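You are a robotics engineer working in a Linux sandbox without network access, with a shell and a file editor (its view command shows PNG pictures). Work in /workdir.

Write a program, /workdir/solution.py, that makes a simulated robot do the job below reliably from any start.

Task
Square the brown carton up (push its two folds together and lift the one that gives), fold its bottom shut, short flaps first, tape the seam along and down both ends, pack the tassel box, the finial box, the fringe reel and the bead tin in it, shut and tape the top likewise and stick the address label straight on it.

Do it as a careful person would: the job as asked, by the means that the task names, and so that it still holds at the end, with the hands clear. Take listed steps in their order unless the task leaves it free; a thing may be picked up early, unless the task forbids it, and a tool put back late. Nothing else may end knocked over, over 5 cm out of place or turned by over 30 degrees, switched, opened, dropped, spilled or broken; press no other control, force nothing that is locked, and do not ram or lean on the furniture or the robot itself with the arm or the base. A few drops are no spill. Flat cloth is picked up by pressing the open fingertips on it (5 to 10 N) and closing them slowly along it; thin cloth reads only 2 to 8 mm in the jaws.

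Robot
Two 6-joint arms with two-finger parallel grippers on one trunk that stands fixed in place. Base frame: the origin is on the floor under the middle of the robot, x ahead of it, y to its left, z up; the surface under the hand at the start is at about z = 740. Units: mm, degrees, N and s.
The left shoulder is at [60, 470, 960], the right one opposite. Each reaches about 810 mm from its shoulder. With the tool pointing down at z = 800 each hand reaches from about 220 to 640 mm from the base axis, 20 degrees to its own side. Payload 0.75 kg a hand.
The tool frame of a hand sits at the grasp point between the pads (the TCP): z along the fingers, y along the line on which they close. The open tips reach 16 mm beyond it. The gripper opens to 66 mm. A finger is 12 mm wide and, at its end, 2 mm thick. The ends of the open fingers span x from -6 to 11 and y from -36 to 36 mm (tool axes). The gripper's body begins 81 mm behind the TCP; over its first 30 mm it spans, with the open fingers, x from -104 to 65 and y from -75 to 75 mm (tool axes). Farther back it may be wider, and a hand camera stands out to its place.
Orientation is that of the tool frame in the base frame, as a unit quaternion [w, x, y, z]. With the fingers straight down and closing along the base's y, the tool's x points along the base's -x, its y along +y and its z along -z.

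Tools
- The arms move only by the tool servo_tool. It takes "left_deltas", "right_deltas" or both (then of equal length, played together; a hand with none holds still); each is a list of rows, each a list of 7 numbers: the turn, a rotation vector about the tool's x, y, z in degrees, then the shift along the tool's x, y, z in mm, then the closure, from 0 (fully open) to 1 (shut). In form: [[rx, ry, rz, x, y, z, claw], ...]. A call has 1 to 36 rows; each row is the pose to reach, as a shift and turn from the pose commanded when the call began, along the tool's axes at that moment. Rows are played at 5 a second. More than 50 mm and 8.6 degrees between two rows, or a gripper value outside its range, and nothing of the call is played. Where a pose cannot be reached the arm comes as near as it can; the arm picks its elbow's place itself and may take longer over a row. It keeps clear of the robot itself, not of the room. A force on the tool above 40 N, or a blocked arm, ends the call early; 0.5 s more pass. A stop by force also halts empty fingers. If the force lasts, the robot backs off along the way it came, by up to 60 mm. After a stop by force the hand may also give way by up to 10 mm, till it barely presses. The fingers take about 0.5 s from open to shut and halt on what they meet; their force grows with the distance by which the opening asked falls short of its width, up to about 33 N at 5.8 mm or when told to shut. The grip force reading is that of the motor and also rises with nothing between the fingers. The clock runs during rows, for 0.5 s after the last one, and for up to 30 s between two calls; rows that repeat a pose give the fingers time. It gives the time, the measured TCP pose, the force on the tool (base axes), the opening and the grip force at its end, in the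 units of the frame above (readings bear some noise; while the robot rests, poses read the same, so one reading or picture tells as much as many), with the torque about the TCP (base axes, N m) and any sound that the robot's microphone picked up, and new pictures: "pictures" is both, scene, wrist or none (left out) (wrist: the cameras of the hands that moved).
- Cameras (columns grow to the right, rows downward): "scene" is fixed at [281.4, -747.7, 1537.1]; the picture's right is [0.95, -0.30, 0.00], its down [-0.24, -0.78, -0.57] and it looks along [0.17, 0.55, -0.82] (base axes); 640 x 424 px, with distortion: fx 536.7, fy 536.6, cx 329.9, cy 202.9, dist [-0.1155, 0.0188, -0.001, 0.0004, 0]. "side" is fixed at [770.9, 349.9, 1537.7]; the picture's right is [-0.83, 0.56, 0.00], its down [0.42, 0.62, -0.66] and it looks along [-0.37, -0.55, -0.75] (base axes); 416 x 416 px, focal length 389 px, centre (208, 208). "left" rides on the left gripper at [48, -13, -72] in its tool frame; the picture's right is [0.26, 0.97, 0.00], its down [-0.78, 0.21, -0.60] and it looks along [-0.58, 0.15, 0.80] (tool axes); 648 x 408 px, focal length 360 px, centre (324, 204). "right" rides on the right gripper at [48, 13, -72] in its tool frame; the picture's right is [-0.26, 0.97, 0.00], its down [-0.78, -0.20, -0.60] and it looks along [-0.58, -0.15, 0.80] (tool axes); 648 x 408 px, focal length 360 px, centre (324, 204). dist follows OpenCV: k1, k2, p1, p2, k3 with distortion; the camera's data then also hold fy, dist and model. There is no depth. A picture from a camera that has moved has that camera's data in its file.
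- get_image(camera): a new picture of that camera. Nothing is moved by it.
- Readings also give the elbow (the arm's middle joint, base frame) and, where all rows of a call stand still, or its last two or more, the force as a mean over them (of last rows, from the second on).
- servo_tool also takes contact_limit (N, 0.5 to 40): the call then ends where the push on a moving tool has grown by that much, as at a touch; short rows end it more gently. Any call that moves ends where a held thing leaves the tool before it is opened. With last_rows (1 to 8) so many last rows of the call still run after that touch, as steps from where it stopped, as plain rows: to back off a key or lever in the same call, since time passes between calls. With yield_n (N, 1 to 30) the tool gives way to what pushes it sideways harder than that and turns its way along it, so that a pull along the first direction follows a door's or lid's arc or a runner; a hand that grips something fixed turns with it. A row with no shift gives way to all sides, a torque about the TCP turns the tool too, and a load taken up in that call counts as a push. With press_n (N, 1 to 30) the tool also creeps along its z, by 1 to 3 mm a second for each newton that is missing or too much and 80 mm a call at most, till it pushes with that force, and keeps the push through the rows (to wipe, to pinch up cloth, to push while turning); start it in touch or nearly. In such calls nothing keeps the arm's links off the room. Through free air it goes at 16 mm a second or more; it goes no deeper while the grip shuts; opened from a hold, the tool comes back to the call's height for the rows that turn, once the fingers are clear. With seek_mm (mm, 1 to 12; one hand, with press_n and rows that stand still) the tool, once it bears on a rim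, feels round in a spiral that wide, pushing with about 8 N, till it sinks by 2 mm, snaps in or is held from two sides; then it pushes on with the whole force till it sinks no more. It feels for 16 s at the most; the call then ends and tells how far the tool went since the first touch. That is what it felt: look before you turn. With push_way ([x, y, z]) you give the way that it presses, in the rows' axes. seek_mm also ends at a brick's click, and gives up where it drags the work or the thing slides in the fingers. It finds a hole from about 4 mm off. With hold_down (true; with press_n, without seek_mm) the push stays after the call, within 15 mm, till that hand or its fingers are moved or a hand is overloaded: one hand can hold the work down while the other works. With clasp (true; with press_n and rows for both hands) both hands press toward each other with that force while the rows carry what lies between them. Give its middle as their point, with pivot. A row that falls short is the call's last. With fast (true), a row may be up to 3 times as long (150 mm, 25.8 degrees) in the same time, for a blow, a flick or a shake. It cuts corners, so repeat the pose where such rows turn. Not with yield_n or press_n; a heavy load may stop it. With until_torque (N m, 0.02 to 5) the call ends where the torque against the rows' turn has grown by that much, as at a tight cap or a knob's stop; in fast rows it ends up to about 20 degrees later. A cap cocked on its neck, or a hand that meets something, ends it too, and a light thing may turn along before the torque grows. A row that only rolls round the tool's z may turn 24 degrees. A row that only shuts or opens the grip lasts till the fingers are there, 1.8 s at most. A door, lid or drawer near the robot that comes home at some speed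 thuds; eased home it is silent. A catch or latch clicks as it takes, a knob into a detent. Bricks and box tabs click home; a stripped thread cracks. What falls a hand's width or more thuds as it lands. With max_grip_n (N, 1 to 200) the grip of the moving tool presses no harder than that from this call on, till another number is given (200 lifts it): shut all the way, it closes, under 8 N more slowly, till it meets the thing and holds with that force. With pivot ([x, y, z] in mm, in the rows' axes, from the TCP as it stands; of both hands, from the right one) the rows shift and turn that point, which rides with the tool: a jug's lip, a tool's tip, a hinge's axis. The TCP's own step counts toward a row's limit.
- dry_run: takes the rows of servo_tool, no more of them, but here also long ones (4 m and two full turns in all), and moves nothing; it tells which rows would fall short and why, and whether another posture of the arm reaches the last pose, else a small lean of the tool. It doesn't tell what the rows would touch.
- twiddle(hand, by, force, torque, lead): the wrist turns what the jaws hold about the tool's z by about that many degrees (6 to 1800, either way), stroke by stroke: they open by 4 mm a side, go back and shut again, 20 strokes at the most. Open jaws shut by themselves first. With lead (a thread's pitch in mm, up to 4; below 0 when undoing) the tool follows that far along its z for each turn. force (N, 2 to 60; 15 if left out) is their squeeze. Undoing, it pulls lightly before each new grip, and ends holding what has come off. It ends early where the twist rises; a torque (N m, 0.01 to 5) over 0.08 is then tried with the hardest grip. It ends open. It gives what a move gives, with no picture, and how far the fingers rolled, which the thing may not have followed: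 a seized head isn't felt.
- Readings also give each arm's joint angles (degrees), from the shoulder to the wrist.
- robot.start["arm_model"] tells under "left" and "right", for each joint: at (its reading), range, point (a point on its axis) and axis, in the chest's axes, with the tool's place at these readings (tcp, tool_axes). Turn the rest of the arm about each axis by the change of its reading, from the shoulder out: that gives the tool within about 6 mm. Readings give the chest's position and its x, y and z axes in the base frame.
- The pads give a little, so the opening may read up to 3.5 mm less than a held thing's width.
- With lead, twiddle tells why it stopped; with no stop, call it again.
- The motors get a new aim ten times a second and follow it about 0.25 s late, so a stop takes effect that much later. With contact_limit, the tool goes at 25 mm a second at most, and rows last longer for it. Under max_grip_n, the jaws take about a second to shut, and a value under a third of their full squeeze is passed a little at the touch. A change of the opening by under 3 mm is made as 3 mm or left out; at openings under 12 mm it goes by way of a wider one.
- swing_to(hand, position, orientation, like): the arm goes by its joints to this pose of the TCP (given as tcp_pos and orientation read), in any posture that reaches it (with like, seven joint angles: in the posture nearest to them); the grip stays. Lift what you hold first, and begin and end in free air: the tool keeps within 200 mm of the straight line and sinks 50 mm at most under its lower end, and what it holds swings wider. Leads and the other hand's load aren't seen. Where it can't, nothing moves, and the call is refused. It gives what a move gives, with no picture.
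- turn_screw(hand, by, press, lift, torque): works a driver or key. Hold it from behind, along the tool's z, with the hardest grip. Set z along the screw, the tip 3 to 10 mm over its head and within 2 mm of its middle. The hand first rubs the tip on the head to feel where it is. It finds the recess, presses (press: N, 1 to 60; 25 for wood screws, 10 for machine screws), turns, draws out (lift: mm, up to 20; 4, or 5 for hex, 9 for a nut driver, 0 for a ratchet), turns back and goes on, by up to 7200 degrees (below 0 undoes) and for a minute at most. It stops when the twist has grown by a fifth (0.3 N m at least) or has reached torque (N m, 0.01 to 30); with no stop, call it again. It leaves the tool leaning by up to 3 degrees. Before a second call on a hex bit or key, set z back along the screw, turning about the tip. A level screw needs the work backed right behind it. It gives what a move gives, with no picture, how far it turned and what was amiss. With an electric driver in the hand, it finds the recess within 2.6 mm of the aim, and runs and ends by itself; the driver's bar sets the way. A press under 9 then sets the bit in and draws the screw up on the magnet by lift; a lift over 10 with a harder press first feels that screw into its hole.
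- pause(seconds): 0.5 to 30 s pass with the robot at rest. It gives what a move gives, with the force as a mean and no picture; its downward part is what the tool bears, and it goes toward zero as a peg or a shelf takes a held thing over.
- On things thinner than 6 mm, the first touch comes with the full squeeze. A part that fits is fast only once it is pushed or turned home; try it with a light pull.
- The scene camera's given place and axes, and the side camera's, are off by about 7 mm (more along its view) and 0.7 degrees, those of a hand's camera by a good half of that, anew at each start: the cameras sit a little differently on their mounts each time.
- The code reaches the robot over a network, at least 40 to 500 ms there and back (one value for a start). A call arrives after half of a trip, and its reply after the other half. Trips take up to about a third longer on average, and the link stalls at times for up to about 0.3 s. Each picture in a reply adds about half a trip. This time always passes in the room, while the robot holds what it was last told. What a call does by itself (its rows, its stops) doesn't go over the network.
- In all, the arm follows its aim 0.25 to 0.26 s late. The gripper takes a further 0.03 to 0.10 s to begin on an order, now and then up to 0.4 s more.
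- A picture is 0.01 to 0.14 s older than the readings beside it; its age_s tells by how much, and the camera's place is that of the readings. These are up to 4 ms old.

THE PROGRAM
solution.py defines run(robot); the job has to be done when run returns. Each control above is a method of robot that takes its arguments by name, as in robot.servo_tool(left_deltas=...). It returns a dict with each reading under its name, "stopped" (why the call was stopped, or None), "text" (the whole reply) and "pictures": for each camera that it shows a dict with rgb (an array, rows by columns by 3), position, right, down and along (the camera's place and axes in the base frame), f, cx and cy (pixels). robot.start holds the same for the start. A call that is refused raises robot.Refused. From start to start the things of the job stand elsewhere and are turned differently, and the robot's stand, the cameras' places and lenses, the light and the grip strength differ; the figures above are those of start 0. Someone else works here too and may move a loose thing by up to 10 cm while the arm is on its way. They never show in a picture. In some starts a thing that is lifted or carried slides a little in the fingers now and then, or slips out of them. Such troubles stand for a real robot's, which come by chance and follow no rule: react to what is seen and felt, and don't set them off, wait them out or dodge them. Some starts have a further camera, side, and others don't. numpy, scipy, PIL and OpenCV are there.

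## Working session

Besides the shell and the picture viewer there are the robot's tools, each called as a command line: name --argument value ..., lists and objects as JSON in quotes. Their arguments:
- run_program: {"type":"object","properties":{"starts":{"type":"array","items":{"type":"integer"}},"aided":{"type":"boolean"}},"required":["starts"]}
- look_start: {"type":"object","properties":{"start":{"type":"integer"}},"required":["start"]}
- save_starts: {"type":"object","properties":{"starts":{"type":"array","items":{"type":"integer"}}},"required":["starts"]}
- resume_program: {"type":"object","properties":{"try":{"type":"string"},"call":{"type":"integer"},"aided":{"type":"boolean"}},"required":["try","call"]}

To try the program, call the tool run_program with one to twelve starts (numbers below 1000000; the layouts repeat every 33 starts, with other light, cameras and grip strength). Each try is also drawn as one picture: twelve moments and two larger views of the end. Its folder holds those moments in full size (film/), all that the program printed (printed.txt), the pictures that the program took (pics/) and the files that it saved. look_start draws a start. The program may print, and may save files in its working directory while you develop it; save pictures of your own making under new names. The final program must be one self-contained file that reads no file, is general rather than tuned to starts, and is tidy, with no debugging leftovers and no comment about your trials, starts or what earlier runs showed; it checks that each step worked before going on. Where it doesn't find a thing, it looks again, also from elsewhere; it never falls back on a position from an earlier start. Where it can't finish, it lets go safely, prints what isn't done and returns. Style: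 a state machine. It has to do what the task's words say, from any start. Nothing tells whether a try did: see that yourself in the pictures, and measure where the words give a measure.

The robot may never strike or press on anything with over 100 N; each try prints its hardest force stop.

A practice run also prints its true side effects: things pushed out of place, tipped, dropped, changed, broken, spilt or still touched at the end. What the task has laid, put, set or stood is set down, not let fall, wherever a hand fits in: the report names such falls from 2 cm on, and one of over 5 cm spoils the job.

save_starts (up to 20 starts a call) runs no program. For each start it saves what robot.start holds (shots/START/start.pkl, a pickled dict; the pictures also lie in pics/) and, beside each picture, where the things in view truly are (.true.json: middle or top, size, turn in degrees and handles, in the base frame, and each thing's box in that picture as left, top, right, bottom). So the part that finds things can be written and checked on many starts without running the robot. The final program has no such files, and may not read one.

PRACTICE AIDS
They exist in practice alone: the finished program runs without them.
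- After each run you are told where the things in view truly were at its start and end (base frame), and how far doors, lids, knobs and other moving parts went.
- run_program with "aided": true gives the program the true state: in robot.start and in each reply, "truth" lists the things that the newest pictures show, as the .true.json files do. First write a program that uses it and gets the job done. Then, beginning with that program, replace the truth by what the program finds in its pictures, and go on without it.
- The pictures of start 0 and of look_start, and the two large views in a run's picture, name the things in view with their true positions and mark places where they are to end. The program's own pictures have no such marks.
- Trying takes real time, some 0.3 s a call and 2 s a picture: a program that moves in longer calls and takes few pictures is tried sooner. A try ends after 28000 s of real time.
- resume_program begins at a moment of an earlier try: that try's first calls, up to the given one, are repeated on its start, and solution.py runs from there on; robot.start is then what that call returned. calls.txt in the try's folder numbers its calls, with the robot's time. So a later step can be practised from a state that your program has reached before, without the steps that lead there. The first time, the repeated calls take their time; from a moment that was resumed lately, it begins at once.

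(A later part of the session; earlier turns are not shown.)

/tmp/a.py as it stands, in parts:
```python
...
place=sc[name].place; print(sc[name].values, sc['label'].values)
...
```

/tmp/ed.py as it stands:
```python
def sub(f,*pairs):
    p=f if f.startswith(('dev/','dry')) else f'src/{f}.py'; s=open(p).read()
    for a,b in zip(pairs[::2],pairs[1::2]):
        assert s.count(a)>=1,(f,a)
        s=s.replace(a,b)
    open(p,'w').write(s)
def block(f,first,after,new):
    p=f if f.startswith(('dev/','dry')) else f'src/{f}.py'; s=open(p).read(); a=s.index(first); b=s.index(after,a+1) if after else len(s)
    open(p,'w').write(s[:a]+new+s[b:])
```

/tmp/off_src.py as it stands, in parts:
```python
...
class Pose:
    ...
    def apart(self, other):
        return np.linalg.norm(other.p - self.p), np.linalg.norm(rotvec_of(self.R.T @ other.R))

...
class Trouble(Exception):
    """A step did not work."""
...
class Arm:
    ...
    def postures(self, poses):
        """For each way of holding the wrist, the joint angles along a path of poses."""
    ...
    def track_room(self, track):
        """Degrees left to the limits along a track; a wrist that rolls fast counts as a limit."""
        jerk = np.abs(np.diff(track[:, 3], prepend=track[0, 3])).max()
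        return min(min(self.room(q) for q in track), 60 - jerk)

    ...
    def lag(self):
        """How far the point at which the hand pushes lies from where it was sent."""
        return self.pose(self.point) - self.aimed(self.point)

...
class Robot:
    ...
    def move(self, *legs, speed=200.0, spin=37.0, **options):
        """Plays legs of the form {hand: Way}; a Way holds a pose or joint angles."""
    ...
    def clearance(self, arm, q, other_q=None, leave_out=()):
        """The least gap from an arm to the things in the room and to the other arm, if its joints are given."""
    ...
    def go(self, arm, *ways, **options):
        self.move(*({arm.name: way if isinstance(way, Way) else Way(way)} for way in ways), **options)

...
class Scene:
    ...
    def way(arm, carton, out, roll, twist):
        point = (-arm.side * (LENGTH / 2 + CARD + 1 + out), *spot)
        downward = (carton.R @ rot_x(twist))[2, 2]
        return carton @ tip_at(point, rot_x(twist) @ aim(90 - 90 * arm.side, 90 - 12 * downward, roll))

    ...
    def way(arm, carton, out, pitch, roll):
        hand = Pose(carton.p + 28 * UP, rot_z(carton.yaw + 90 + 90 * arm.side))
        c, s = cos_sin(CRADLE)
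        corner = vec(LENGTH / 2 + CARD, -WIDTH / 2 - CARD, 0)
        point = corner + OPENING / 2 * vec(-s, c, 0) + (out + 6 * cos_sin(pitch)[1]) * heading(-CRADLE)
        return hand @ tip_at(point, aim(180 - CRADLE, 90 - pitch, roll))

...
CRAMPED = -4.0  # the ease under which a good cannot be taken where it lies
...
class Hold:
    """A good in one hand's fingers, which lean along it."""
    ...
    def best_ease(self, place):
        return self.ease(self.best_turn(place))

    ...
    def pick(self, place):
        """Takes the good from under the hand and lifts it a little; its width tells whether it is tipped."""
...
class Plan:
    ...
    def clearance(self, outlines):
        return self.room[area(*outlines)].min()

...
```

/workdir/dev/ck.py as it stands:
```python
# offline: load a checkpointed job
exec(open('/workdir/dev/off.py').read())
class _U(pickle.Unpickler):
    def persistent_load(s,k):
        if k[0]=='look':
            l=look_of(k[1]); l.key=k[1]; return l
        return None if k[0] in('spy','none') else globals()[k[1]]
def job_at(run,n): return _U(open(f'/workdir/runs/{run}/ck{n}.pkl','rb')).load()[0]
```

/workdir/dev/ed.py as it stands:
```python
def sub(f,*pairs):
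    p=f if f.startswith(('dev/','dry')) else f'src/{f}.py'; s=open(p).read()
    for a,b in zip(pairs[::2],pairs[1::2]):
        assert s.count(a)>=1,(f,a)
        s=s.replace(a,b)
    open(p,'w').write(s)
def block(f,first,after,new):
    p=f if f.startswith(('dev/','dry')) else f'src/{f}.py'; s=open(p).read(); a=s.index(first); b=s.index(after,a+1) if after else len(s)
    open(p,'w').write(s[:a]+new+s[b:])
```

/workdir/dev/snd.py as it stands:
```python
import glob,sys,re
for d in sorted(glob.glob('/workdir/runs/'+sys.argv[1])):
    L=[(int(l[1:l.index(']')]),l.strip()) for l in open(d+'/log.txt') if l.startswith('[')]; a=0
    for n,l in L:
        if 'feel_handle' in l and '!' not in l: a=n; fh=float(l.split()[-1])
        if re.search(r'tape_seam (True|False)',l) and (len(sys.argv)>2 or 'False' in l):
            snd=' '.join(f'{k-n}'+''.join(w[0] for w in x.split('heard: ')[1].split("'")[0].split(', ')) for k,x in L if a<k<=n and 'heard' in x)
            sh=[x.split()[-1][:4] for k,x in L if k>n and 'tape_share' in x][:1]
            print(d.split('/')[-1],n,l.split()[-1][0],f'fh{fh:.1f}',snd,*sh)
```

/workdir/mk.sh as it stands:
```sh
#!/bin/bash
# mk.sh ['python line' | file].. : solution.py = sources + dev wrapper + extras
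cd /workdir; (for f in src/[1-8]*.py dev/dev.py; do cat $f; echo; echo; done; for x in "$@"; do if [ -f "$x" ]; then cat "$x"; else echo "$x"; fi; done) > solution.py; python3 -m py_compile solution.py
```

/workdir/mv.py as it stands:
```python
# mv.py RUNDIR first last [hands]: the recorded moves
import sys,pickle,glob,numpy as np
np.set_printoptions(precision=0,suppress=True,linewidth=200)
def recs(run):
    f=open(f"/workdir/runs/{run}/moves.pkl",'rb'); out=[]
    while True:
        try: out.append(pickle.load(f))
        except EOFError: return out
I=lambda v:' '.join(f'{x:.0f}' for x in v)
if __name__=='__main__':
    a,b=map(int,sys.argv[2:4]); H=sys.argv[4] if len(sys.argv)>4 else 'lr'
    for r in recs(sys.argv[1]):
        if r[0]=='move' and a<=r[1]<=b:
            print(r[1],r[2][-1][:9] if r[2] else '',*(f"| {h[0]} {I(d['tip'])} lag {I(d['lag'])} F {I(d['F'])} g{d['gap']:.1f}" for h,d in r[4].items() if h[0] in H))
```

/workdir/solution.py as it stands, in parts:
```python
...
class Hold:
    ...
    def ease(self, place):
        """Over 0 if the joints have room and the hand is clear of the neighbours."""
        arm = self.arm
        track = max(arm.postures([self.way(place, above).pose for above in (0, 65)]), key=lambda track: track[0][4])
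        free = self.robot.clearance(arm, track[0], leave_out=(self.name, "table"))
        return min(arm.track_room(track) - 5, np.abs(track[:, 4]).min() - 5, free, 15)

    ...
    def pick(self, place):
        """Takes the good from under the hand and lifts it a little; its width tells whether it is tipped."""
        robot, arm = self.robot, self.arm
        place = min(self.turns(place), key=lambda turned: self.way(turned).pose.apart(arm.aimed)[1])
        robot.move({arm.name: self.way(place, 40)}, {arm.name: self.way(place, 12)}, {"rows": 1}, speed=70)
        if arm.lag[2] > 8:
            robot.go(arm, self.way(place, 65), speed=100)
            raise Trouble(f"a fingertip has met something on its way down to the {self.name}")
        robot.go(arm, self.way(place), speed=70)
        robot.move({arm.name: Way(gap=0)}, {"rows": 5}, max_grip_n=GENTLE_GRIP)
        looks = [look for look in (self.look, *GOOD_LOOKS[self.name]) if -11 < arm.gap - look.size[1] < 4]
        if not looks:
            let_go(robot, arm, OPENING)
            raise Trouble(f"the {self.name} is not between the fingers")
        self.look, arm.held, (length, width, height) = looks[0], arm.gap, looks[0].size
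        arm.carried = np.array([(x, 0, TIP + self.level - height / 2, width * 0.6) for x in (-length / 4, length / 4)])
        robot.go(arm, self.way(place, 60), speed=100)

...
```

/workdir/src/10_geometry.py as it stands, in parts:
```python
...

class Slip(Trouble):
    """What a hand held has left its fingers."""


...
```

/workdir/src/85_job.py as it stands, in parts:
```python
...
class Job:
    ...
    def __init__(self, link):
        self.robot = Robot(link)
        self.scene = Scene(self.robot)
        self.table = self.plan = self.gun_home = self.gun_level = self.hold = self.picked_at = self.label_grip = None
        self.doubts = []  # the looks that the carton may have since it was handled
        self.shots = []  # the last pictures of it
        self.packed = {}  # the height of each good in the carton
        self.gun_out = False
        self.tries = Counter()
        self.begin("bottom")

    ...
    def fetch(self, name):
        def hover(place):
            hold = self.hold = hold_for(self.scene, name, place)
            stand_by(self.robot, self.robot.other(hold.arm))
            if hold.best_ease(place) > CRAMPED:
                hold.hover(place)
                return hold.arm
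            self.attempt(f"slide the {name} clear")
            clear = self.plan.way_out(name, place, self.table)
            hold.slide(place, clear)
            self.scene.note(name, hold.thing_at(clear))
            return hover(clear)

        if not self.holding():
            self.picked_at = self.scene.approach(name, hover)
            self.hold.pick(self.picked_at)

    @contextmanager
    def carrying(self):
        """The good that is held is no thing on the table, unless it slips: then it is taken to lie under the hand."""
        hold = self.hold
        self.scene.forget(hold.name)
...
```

```bash
cd /workdir && python3 dev/snd.py '09[56]_*' | cut -c1-260; awk -F'[][]' '$2>=128 && $2<=290' runs/096_start203/log.txt | grep -v "heard" | cut -c1-150; python3 mv.py 096_start203 136 160 | cut -c1-150
```

```text
096_start197 318 F fh-1.8 -13r -12sr -11r -10r -8rsr -6rrr -4r -2r -1r 0s 0.89
096_start200 168 F fh-2.8 -12r -11r -8rrrr -6rrr -4r -3r 0s 1.0
096_start203 158 F fh-2.8 -6rsr -4r -2r 0s 1.0
096_start203 225 F fh-3.7 -12r -11r -10rr -8rrr -6rrr 0s 1.0
[128]    see tape gun [ 508.5 -585.4    4.5] off None  cpu0.0 
[138]     feel_handle -2.803621727087261
[158]     tape_seam False
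[158] == put_gun_back bottom t=402
[165] == check_tape bottom t=424
[169]    see carton [ 391.2 -159.9  138.1   89.    53.9   90.    51.5   90. ] off None  cpu0.2 ? None
[169]     is_shut False
[169]    see carton [ 391.2 -159.8  138.1   89.    53.9   90.    51.5   90. ] off None  cpu0.1 ? None
[169] == fold_long bottom t=434
[178]    see carton [ 377.6 -150.   131.9   92.6   54.    90.    51.3   90. ] off None  cpu0.1 ? None
[186] == tape bottom t=480
[190]    see carton [ 379.5 -164.2  135.3   88.4   88.    90.    90.    88.4] off None  cpu0.2 ? None
[190]     is_shut True
[190]    see carton [ 379.5 -164.1  135.2   88.3   88.2   90.    90.    88.5] off None  cpu0.1 ? None
[194]    see tape gun [ 514.7 -588.4    4. ] off None  cpu0.0 
[205]     feel_handle -3.6548245543132225
[225]     tape_seam False
[225] == put_gun_back bottom t=577
[232] == check_tape bottom t=598
[236]    see carton [ 385.4 -156.5  135.7   89.2   89.    90.    90.6   90. ] off None  cpu0.2 ? None
[236]     is_shut True
[236]    see carton [ 385.4 -156.5  135.7   89.2   89.    90.    90.6   90. ] off None  cpu0.1 ? None
[238]     tape_share 1.0
[240] == tape bottom t=617
[244]    see carton [ 384.8 -158.9  135.2   88.4   90.    90.    90.    88.6] off None  cpu0.1 ? None
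[244]     is_shut True
[244]    see carton [ 384.9 -158.9  135.1   88.3   90.1   90.    90.    88.6] off None  cpu0.1 ? None
[248]    see tape gun [ 517.1 -587.     4.4] off None  cpu0.0 
[258]     feel_handle -2.843494266713037
[278]     tape_seam True
[278] == put_gun_back bottom t=711
[285] == check_tape bottom t=733
[289]    see carton [ 385.3 -156.8  135.5   88.9   88.9   90.    90.5   89.9] off None  cpu0.2 ? None
[289]     is_shut True
[289]    see carton [ 385.3 -156.8  135.5   88.9   88.9   90.    90.5   89.9] off None  cpu0.1 ? None
136 feel_hand | l 349 -113 935 lag 10 5 1 F 2 1 19 g42.3 | r 476 -607 787 lag 5 -2 3 F -6 3 8 g14.3
137 feel_hand | l 349 -113 936 lag 10 5 2 F 2 2 19 g42.3 | r 473 -609 815 lag 2 -3 1 F 7 -3 -7 g14.3
138 feel_hand | l 349 -113 936 lag 10 5 2 F 2 -0 18 g42.3 | r 471 -607 814 lag 0 -2 -0 F 2 -3 -7 g66.1
139 take_gun | l 349 -113 936 lag 10 5 2 F 2 0 18 g42.3 | r 471 -605 756 lag 0 -0 -0 F -5 4 5 g66.1
140 take_gun | l 349 -113 936 lag 10 5 2 F 2 1 18 g42.3 | r 471 -605 749 lag 0 0 -0 F -4 4 6 g66.1
141 take_gun | l 349 -113 936 lag 10 5 2 F 2 1 19 g42.3 | r 473 -608 749 lag 2 -2 0 F -3 1 4 g22.0
142 take_gun | l 349 -113 936 lag 10 5 2 F 2 1 19 g42.3 | r 473 -608 996 lag 3 -3 -3 F 8 -6 -6 g21.7
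143 tape_seam | l 349 -113 936 lag 10 5 2 F 3 2 19 g42.3 | r 560 -305 1170 lag 1 -1 -0 F -17 -2 -14 g21.7
144 tape_seam | l 349 -113 936 lag 10 5 2 F 3 0 18 g42.3 | r 616 -356 991 lag 1 -3 0 F 3 -0 0 g21.7
145 tape_seam | l 349 -113 936 lag 10 5 2 F 2 0 19 g42.3 | r 605 -341 986 lag -2 2 -2 F 13 -4 -7 g22.0
146 tape_seam | l 348 -113 936 lag 9 5 2 F 1 1 20 g42.3 | r 607 -342 995 lag -5 4 -0 F -17 1 -7 g22.4
147 tape_seam | l 348 -113 936 lag 9 5 2 F 1 2 20 g42.3 | r 618 -350 1008 lag -3 4 0 F -22 2 -7 g22.4
148 tape_seam | l 347 -113 935 lag 8 5 1 F 3 0 19 g42.3 | r 600 -339 1045 lag -0 -2 -4 F 25 -3 -1 g22.0
149 tape_seam | l 347 -113 935 lag 8 5 1 F 2 1 20 g42.3 | r 492 -237 1130 lag 1 1 -4 F 13 5 3 g21.7
150 tape_seam | l 348 -113 935 lag 9 5 1 F 4 -3 19 g42.0 | r 410 -161 1123 lag 1 -2 -1 F 8 4 7 g21.7
151 tape_seam | l 378 -69 937 lag 2 -1 3 F 2 -3 4 g19.9 | r 409 -161 1123 lag 1 -2 -1 F 7 6 7 g21.7
152 tape_seam | l 378 -68 936 lag 2 -1 2 F 1 -2 20 g19.9 | r 292 -46 1112 lag -0 -0 -5 F -2 -12 -11 g21.7
153 tape_seam | l 378 -68 936 lag 2 -1 2 F 1 -1 20 g19.9 | r 175 57 1009 lag 0 -1 -1 F 4 -17 -5 g21.7
154 tape_seam | l 376 -67 936 lag -0 1 2 F -4 4 19 g19.9 | r 186 49 1006 lag 4 -3 -1 F -5 12 -8 g22.0
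155 tape_seam | l 375 -67 936 lag -1 1 2 F -3 3 18 g19.9 | r 187 47 1002 lag 2 -4 2 F -6 20 -6 g22.0
156 tape_seam | l 375 -67 936 lag -1 1 2 F -4 3 19 g19.9 | r 198 39 997 lag 4 -4 2 F -6 20 -7 g22.8
157 tape_seam | l 375 -67 936 lag -1 1 2 F -3 3 19 g19.9 | r 204 32 990 lag 4 -4 2 F -7 18 -6 g23.1
158 tape_seam | l 379 -64 1011 lag 3 3 -3 F 5 -4 -4 g19.9 | r 429 -179 1247 lag 2 -2 -3 F -10 -8 -18 g22.0
159  | l 341 377 1000 lag 1 -3 -0 F 6 -3 1 g66.1 | r 429 -178 1248 lag 2 -1 -2 F -9 -6 -15 g22.0
160 return_gu | l 340 377 999 lag 0 -3 -1 F 6 -2 0 g66.1 | r 470 -605 997 lag -0 -0 -2 F 10 -6 -6 g21.7
```

```bash
cd /workdir && cat > /tmp/e.py <<'E'
exec(open('dev/ed.py').read())
sub('10_geometry','''class Slip(Trouble):''','''class Snag(Trouble):
    """A hand has met something on its way down to a good."""


class Slip(Trouble):''')
sub('60_goods','''        """Over 0 if the joints have room and the hand is clear of the neighbours."""
        arm = self.arm
        track = max(arm.postures([self.way(place, above).pose for above in (0, 65)]), key=lambda track: track[0][4])
        free = self.robot.clearance(arm, track[0], leave_out=(self.name, "table"))
''','''        """Over 0 if the joints have room and the hand is clear of the neighbours on its way down."""
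        arm = self.arm
        track = max(arm.postures([self.way(place, above).pose for above in (0, 20, 65)]), key=lambda track: track[0][4])
        free = min(self.robot.clearance(arm, q, leave_out=(self.name, "table")) for q in track[:2])
''','''        robot.move({arm.name: self.way(place, 40)}, {arm.name: self.way(place, 12)}, {"rows": 1}, speed=70)
        if arm.lag[2] > 8:
            robot.go(arm, self.way(place, 65), speed=100)
            raise Trouble(f"a fingertip has met something on its way down to the {self.name}")
        robot.go(arm, self.way(place), speed=70)
''','''        for heights in ((40, 12), (0,)):
            robot.move(*({arm.name: self.way(place, above)} for above in heights), {"rows": 1}, speed=70)
            if arm.lag[2] > 7:
                robot.go(arm, self.way(place, 65), speed=100)
                raise Snag(f"a finger has met something on its way down to the {self.name}")
''')
sub('85_job','''            if hold.best_ease(place) > CRAMPED:
''','''            if hold.best_ease(place) > CRAMPED and all(place.apart(snag)[0] > 10 for snag in self.snags):
''','''            self.hold.pick(self.picked_at)
''','''            try:
                self.hold.pick(self.picked_at)
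            except Snag:
                self.snags.append(self.picked_at)
                raise
''','''        self.gun_out = False
        self.tries''','''        self.snags = []  # the places at which a good could not be taken
        self.gun_out = False
        self.tries''')
E
python3 /tmp/e.py && awk 'length>120' src/*.py; python3 /tmp/a.py | head -16; cat dryall.sh; sed -n 1,80p dry.py
```

```text
[533.8  27.4   0. ] [547.4 132.9  25. ]
left 15 -15 -6.7 room -0.9 free -6.7 [45.9 70.9 27.1 -9.7 70.1 33.6]
left 25 0 -7.1 room 4.6 free -4.7 [ 49.5  65.4  40.8 -23.6  59.7  59.3]
left 35 0 -5.2 room 8.7 free 3.1 [ 52.   61.3  53.1 -38.6  49.5  73.6]
right 15 45 -13.6 room -8.6 free 24.1 [46.6 78.6 11.3 -0.5 75.2  0.3]
right 25 45 -4.7 room 0.3 free 27.8 [46.7 69.7 31.7 -0.9 53.7  0.7]
right 35 45 4.3 room 9.3 free 22.1 [46.8 60.7 54.  -2.  30.5  1.8]
0 31.8 16 [507.4  49.  757.9]
6 31.8 16 [507.4  49.  763.9]
12 31.8 16 [507.4  49.  769.9]
18 31.1 17 [497.1  43.  792.3]
24 28.1 17 [497.1  43.  798.3]
30 25.9 17 [497.1  43.  804.3]
40 23.6 16 [507.4  49.  797.9]
way out [478.8  27.4 740. ] 9.210025452016076
left 15 -13 -16.2 room 10.7 ('carton', np.float64(-16.0))
#!/bin/bash
cd /workdir; (python3 dry.py $(seq 0 16) > /tmp/d1.txt 2>&1 &  python3 dry.py $(seq 17 32) > /tmp/d2.txt 2>&1; wait); cat /tmp/d1.txt /tmp/d2.txt | sed "s/[(),']//g; s/ l 15//g; s/  */ /g; s/ [0-9]*s [0-9]*c cpu[0-9]*//; s/ E \[.*turn \[[^]]*\]//" | grep -v -E "^ (take_gun|return_gun|hover_over_gun) " | cut -c1-200
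# dry.py [starts..] : the whole job offline, kinematic, with the truth for vision; prints the least clearances of each step
import sys
exec(open('/workdir/dev/off.py').read()); exec(open('/workdir/dev/col.py').read())
from truth import things
TABLES=pickle.load(open('/workdir/dev/tables.pkl','rb'))
LAY=pickle.load(open('/workdir/dev/layouts.pkl','rb')); TABLES.update({s:v[1] for s,v in LAY.items()})
def layout(s):
    if s in LAY: return dict(LAY[s][0])
    T=things(s)
    for f in sorted(glob.glob(f'/workdir/runs/*_start{s}/survey.pkl'))[-1:]: T={**T,**pickle.load(open(f,'rb'))[1]}
    for f in sorted(glob.glob(f'/workdir/runs/*_start{s}/truth0.pkl'))[-1:]: T={**T,**pickle.load(open(f,'rb'))}
    L={n:vec(*T[t]['centre'][:2],wrap(T[t]['yaw']+{'carton':180,'label':90}.get(n,0))) for n,t in TN.items() if t in T}
    L.setdefault('carton',vec(L['label'][0]-100,L['label'][1]-250,90))
    L.setdefault('tape gun',vec(*on_table(*L['carton'])((-400,-30,0))[:2],5))
    return L
_sample=sample; SAMPLE=lambda im,*a,**k:np.ones(3) if im is None else _sample(im,*a,**k)
LIMIT=3; VERBOSE='-v' in sys.argv
def dry(s):
    g=globals(); L=layout(s); job=Job(FakeLink(s)); r=job.robot; d=Dry(r); g['D']=d; d.scene=job.scene; out=[]
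    g['snap']=lambda *a:type('S',(),{'shows':lambda *a:True,'tinted':lambda *a:None,'project':lambda *a:None})(); g['is_shut']=lambda *a:True; g['tape_share']=lambda *a:1; g['locate']=lambda sh,l,o,e:Thing(l[0],*e); g['sample']=SAMPLE; g['print']=lambda *a:0 if 'is done' in a[0] else __builtins__.print(*a)
    g['feel_handle']=lambda *a:0
    g['calibrate']=lambda *a:{n:Thing(LOOKS[n],*v) for n,v in L.items()}
    def table(*a):
        if s in TABLES: return TABLES[s]
        P=np.array(list(L.values())); x=max(185,min(290,P[1:,0].min()-45)); return (MAP[...,0]>x)&(MAP[...,1]<max(P[:,1].max()+130,300))
    g['table_in']=table
    job.scene.see=lambda name,shots,looks=None:(looks and job.scene.note(name,Thing(looks[0],*job.scene[name].values[:3]))) or True
    def watch(fn,skip=(),grip=None):
        meth=fn in('hover','pick','put'); f=ORIG.setdefault(fn,getattr(Hold,fn) if meth else g[fn])
        def w(*a,**k):
            old=d.skip; nm=a[0].name if meth or fn=='stow' else ''; d.skip=set(skip)|{nm}
            if fn=='pick': d.grip=GOODS[nm][1]
            if fn=='take_gun': d.grip=22
            f0=len(d.frames)
            try: res=f(*a,**k)
            finally:
                t=d.take(LIMIT); d.skip=old
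                if t or VERBOSE: out.append(f'{fn} {nm[:4]}@{f0}-{len(d.frames)} {t}')
            if fn=='take_gun': d.gun=GUN_GRIP
            if fn=='tape_seam': res=True
            if fn in('put','stow','return_gun'): d.grip=None
            if fn=='put': parks.append((nm[:4],a[0].arm.name[0],int(a[0].lean),*a[1].p[:2].round().astype(int).tolist()))
            if fn=='drag_carton': parks.append(('drag',*np.round(res).astype(int).tolist()))
            return res
        setattr(Hold,fn,w) if meth else g.__setitem__(fn,w)
    parks=[]; SWINGS=r.swing
    def sw(arm,q):
        if arm.held and q[4]*arm.goal[4]<0: out.append(f'FLIP with load {arm.held:.1f} {arm.goal.round()} {q.round()}')
        SWINGS(arm,q)
    r.swing=sw
    for fn in ('look_from','show_label','hover','pick','put','hover_over_gun','return_gun'): watch(fn)
    for fn in ('drag_carton','start_folds','square_carton','turn_carton','slide_carton','fold_short_flaps','fold_long_flaps','tape_seam','stow','stick_label'): watch(fn,['carton'])
    watch('take_gun',['tape gun']); watch('take_label',['label'])
    job.recover=lambda:(_ for _ in ()).throw(SystemExit)
    t0=time.time()
    try: job.run()
    except SystemExit: pass
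    p=job.plan
    print(f'#{s} {"" if d.rows>2500 else "INCOMPLETE"} {d.rows/5:.0f}s {d.calls}c cpu{time.time()-t0:.0f} open',p.opening.round(),'E',p.closing[:2],'turn',p.turning[:2],parks)
    for o in out: print('     ',o)
    sys.stdout.flush(); return job,d
ORIG={}
if __name__=='__main__':
    A=sys.argv[1:]; idx=[int(a[1:]) for a in A if a[0]=='@']
    for s in [int(a) for a in A if a.isdigit()]: job,d=dry(s)
    if idx: draw([d.frames[i] for i in idx])
```

```bash
cd /workdir; (./dryall.sh > /tmp/dry_new.txt 2>&1 &) ; echo "096_start205 23" > dev/resume.txt; cat > /tmp/x.py <<'E'
def _ease(self, place):
    arm = self.arm
    track = max(arm.postures([self.way(place, above).pose for above in (0, 65)]), key=lambda track: track[0][4])
    free = self.robot.clearance(arm, track[0], leave_out=(self.name, "table"))
    return min(arm.track_room(track) - 5, np.abs(track[:, 4]).min() - 5, free, 15)
Hold.ease=_ease
E
./mk.sh "CFG['peek']=False" "CFG['stop']='square_up'" /tmp/x.py
```

```text
(no output)
```

resume_program --try "096_start205" --call 23

```text
start 205: the program ran to its end; ended at 164 s after 58 calls; force stops 0; side effects: none; picture: runs/097_start205/film.png
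truly, at the start (base frame, mm): brown carton middle [461.0, -154.0, 742.0], turned -98.0 degrees; tassel box middle [345.0, 43.0, 755.0], turned 170.0 degrees; brown carton inside top [417.0, -148.0, 828.0], turned -98.0 degrees; finial box middle [318.0, 248.0, 757.0], turned 74.0 degrees; fringe reel middle [439.0, 51.0, 759.0], turned 179.0 degrees; bead tin middle [434.0, 250.0, 757.0], turned -46.0 degrees; address label middle [546.0, 135.0, 815.0], turned -65.0 degrees; label feeder middle [570.0, 146.0, 777.0], turned -65.0 degrees; brown carton left bottom flap middle [376.0, -107.0, 749.0], turned to 0.0 degrees (shut 90.0, open 0.0); brown carton front bottom flap middle [368.0, -141.0, 742.0], turned to 0.0 degrees (shut 90.0, open 0.0); brown carton left wall middle [465.0, -119.0, 749.0], turned to 2.0 degrees (shut 90.0, open 0.0); brown carton back bottom flap middle [345.0, -310.0, 752.0], turned to 0.0 degrees (shut 90.0, open 0.0); brown carton back wall middle [438.0, -322.0, 752.0], turned to 178.0 degrees (shut 90.0, open 0.0); brown carton left top flap middle [555.0, -131.0, 749.0], turned to 0.0 degrees (shut 90.0, open 0.0); brown carton right bottom flap middle [344.0, -345.0, 745.0], turned to -0.0 degrees (shut 90.0, open 0.0); brown carton front top flap middle [554.0, -167.0, 742.0], turned to 0.0 degrees (shut 90.0, open 0.0)
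truly, at the end (base frame, mm): brown carton middle [391.0, -150.0, 742.0], turned -93.0 degrees; tassel box middle [531.0, 288.0, 755.0], turned 165.0 degrees; brown carton inside top [346.0, -148.0, 828.0], turned -93.0 degrees; finial box middle [318.0, 248.0, 757.0], turned 74.0 degrees; fringe reel middle [398.0, 330.0, 759.0], turned -151.0 degrees; bead tin middle [434.0, 250.0, 757.0], turned -46.0 degrees; address label middle [546.0, 135.0, 815.0], turned -65.0 degrees; red tape gun middle [485.0, -524.0, 769.0], turned -4.0 degrees; brown carton right wall middle [380.0, -355.0, 745.0], turned to 2.0 degrees (shut 90.0, open 0.0); brown carton right bottom flap middle [290.0, -350.0, 745.0], turned to -0.0 degrees (shut 90.0, open 0.0); brown carton back wall middle [382.0, -320.0, 752.0], turned to 178.0 degrees (shut 90.0, open 0.0); brown carton right top flap middle [470.0, -360.0, 745.0], turned to -0.0 degrees (shut 90.0, open 0.0); brown carton back bottom flap middle [288.0, -315.0, 752.0], turned to 0.0 degrees (shut 90.0, open 0.0); brown carton back top flap middle [475.0, -325.0, 752.0], turned to 0.0 degrees (shut 90.0, open 0.0); label feeder middle [570.0, 146.0, 777.0], turned -65.0 degrees
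truly, parts that move: brown carton left bottom flap turns from 90 (shut) to 0 (open) degrees: 0 at the start, 0 to 0.3 on the way, 0.3 at the end; brown carton front bottom flap turns from 90 (shut) to 0 (open) degrees: 0 at the start, 0 to 0 on the way, 0 at the end; brown carton left wall turns from 90 (shut) to 0 (open) degrees: 2 at the start, 2 to 2 on the way, 2 at the end; brown carton back bottom flap turns from 90 (shut) to 0 (open) degrees: 0 at the start, 0 to 0 on the way, 0 at the end; brown carton back wall turns from 90 (shut) to 0 (open) degrees: 178 at the start, 178 to 178 on the way, 178 at the end; brown carton left top flap turns from 90 (shut) to 0 (open) degrees: 0 at the start, 0 to 0 on the way, 0 at the end; brown carton right bottom flap turns from 90 (shut) to 0 (open) degrees: -0 at the start, -0 to -0 on the way, -0 at the end; brown carton front top flap turns from 90 (shut) to 0 (open) degrees: 0 at the start, 0 to 0 on the way, 0 at the end
```

```bash
cd /workdir && tail -40 /tmp/dry_new.txt; grep -c . /tmp/dry_new.txt; grep -i incomplete /tmp/dry_new.txt; cat mk.sh final.sh; cat dev/resume.txt
```

```text
 slide_carton @132-134 l.cam/label:2
#4 open [ 370. -230. 100.] [fini 300 155 bead 428 188 tass r 15 300 -30 tass 348 242 drag 370 -230 100]
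 slide_carton @139-143 l.cam/label:2
#5 open [ 400. -150. 90.] [fini 342 198 frin 470 138 tass 432 235 drag 400 -150 90]
#6 open [ 407. -128. 107.] [fini 365 202 tass 458 238 frin 555 278]
#7 open [ 380. -150. 82.] [frin 525 272 tass 392 332 drag 380 -150 82]
#8 open [ 390. -150. 88.] [fini 350 200 tass 562 240 frin 475 140 drag 390 -150 88]
#9 open [ 410. -160. 98.] [fini 435 168 frin 338 198 tass 535 188 drag 410 -160 98 bead l 25 478 95]
 put bead@50-55 l.finger/finial box:1
#10 open [ 400. -150. 90.] [fini 505 195 tass 358 282 frin 470 110 drag 400 -150 90]
#11 open [ 370. -180. 96.] [bead 462 130 tass 465 220 frin 570 252 drag 370 -180 96]
#12 open [ 380. -200. 104.] [fini 330 245 tass 510 170 drag 380 -200 104]
 turn_carton @114-116 l.d405/fringe reel:-4
#13 open [ 390. -170. 96.] [bead 468 122 fini 320 195 frin 535 188 drag 390 -170 96]
#14 open [ 370. -200. 100.] [bead 355 185 fini 300 252 tass 452 168 frin 548 205 drag 370 -200 100]
#15 open [ 380. -170. 96.] [fini 338 198 tass 388 278 frin 520 162 drag 380 -170 96]
#16 open [ 380. -180. 105.] [fini 328 195 frin 502 232 tass 342 300 drag 380 -180 105]
#17 open [ 400. -130. 92.] [tass 300 188 drag 400 -130 92]
#18 open [ 370. -150. 88.] [tass 410 315 frin 530 268 drag 370 -150 88]
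 slide_carton @121-123 l.cam/label:2
#19 open [ 420. -136. 111.] [tass 395 290 frin 522 280]
#20 open [ 370. -110. 87.] [tass 465 298 frin 572 325 drag 370 -110 87]
 turn_carton @118-120 r.d405/tape gun:2
 slide_carton @121-125 l.cam/label:2
#21 open [420. -90. 96.] [tass 480 310 frin 478 128 drag 420 -90 96]
#22 open [ 380. -150. 104.] [tass 332 202 frin 442 162 bead 522 208 fini 408 252 drag 380 -150 104]
 slide_carton @137-139 l.cam/label:2
#23 open [ 370. -170. 88.] [tass 475 105 frin l 25 422 192 drag 466 -189 63 drag 370 -170 88]
#24 open [ 380. -100. 104.] [tass 428 270 drag 380 -100 104]
#25 open [ 410. -150. 98.] [fini 355 200 frin 515 238 tass r 15 372 12 tass 420 265 drag 410 -150 98]
#26 open [ 424. -148. 107.] [tass 318 200 frin 485 258]
#27 open [ 420. -100. 90.] [tass 478 288 drag 420 -100 90]
#28 open [380. -60. 88.] [fini 308 255 frin 362 330 drag 380 -60 88]
 turn_carton @118-120 r.d405/tape gun:-5
#29 open [ 380. -200. 104.] [fini 328 185 tass 360 280 frin l 35 505 212 drag 429 -212 87 drag 380 -200 104]
 slide_carton @132-134 l.cam/label:2
#30 open [ 380. -120. 83.] [frin 508 315 tass 365 340 drag 380 -120 83]
 slide_carton @121-125 l.cam/label:-1
#31 open [ 428. -137. 96.] [frin 410 268 tass 315 302]
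#32 open [420. -80. 107.] [tass 528 280 frin 452 152 drag 420 -80 107]
45
#!/bin/bash
# mk.sh ['python line' | file].. : solution.py = sources + dev wrapper + extras
cd /workdir; (for f in src/[1-8]*.py dev/dev.py; do cat $f; echo; echo; done; for x in "$@"; do if [ -f "$x" ]; then cat "$x"; else echo "$x"; fi; done) > solution.py; python3 -m py_compile solution.py
#!/bin/bash
# final.sh : solution.py = the sources alone
cd /workdir; python3 - <<'P'
import glob
open('solution.py','w').write('\n\n\n'.join(open(f).read().strip('\n') for f in sorted(glob.glob('src/[1-8]*.py')))+'\n')
P
python3 -m py_compile solution.py
096_start205 23
```

```bash
cd /workdir && cat runs/097_start205/log.txt | cut -c1-220 | tail -60
```

```text
[23] resumed 096_start205 23
[23] == make_room bottom t=39
[26]    see fringe reel [533.9  28.1   0. ] off None  cpu0.2 
[28]    see fringe reel [533.9  27.4   0. ] off None  cpu0.0 
[30] make_room: a finger has met something on its way down to the fringe reel
[35] == make_room bottom t=62
[37]    see tassel box [344.2  41.6 169.5] off None  cpu0.0 
[46] == make_room bottom t=85
[52]    see fringe reel [481.2  30.4  -0. ] off None  cpu0.0 
[54]    see fringe reel [481.3  30.   -0. ] off None  cpu0.0 
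[63] == make_room bottom t=131
[65]    see tassel box [533.  285.8 -14.5] off None  cpu0.0 
[67]    see finial box [319.8 246.9  73.5] off None  cpu0.0 
[67]    see fringe reel [399.4 328.5 -30. ] off None  cpu0.0 
[69]    see bead tin [434.6 248.1  -0. ] off None  cpu0.1 
[69] == draw_near bottom t=140
[72] == draw_near bottom t=150
[72] == make_room bottom t=150
[75]    see carton [ 390.9 -152.2   86.7    2.4] off None  cpu0.1 ? None
[77]    see tassel box [533.  285.6 -14.7] off None  cpu0.0 
[79]    see finial box [319.8 246.7  73.5] off None  cpu0.0 
[79]    see fringe reel [399.4 328.6 -30. ] off None  cpu0.0 
[81]    see bead tin [434.7 248.   -0. ] off None  cpu0.1 
[81] == draw_near bottom t=163
[81] == square_up bottom t=163
[81] STOPPED
```

```bash
cd /workdir && head -12 /tmp/dry_new.txt; : > dev/resume.txt; ./mk.sh "CFG['peek']=False" && tail -5 solution.py
```

```text
#0 open [ 370. -200. 96.] [fini 320 178 tass 515 175 frin 410 262 drag 370 -200 96]
#1 open [ 410. -120. 90.] [fini 455 315 frin l 25 555 338 tass 488 400 drag 410 -120 90]
#2 open [ 380. -180. 104.] [bead 338 190 fini 430 198 tass 525 228 drag 411 -185 80 drag 380 -180 104]
 slide_carton @132-134 l.cam/label:2
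#3 open [ 384. -195. 107.] [tass 395 198 frin 300 242 bead 485 240 fini 418 298]
 slide_carton @132-134 l.cam/label:2
#4 open [ 370. -230. 100.] [fini 300 155 bead 428 188 tass r 15 300 -30 tass 348 242 drag 370 -230 100]
 slide_carton @139-143 l.cam/label:2
#5 open [ 400. -150. 90.] [fini 342 198 frin 470 138 tass 432 235 drag 400 -150 90]
#6 open [ 407. -128. 107.] [fini 365 202 tass 458 238 frin 555 278]
#7 open [ 380. -150. 82.] [frin 525 272 tass 392 332 drag 380 -150 82]
#8 open [ 390. -150. 88.] [fini 350 200 tass 562 240 frin 475 140 drag 390 -150 88]
    except Stop: print('STOPPED')
    except Exception: print('CRASH',traceback.format_exc()[-900:])


CFG['peek']=False
```

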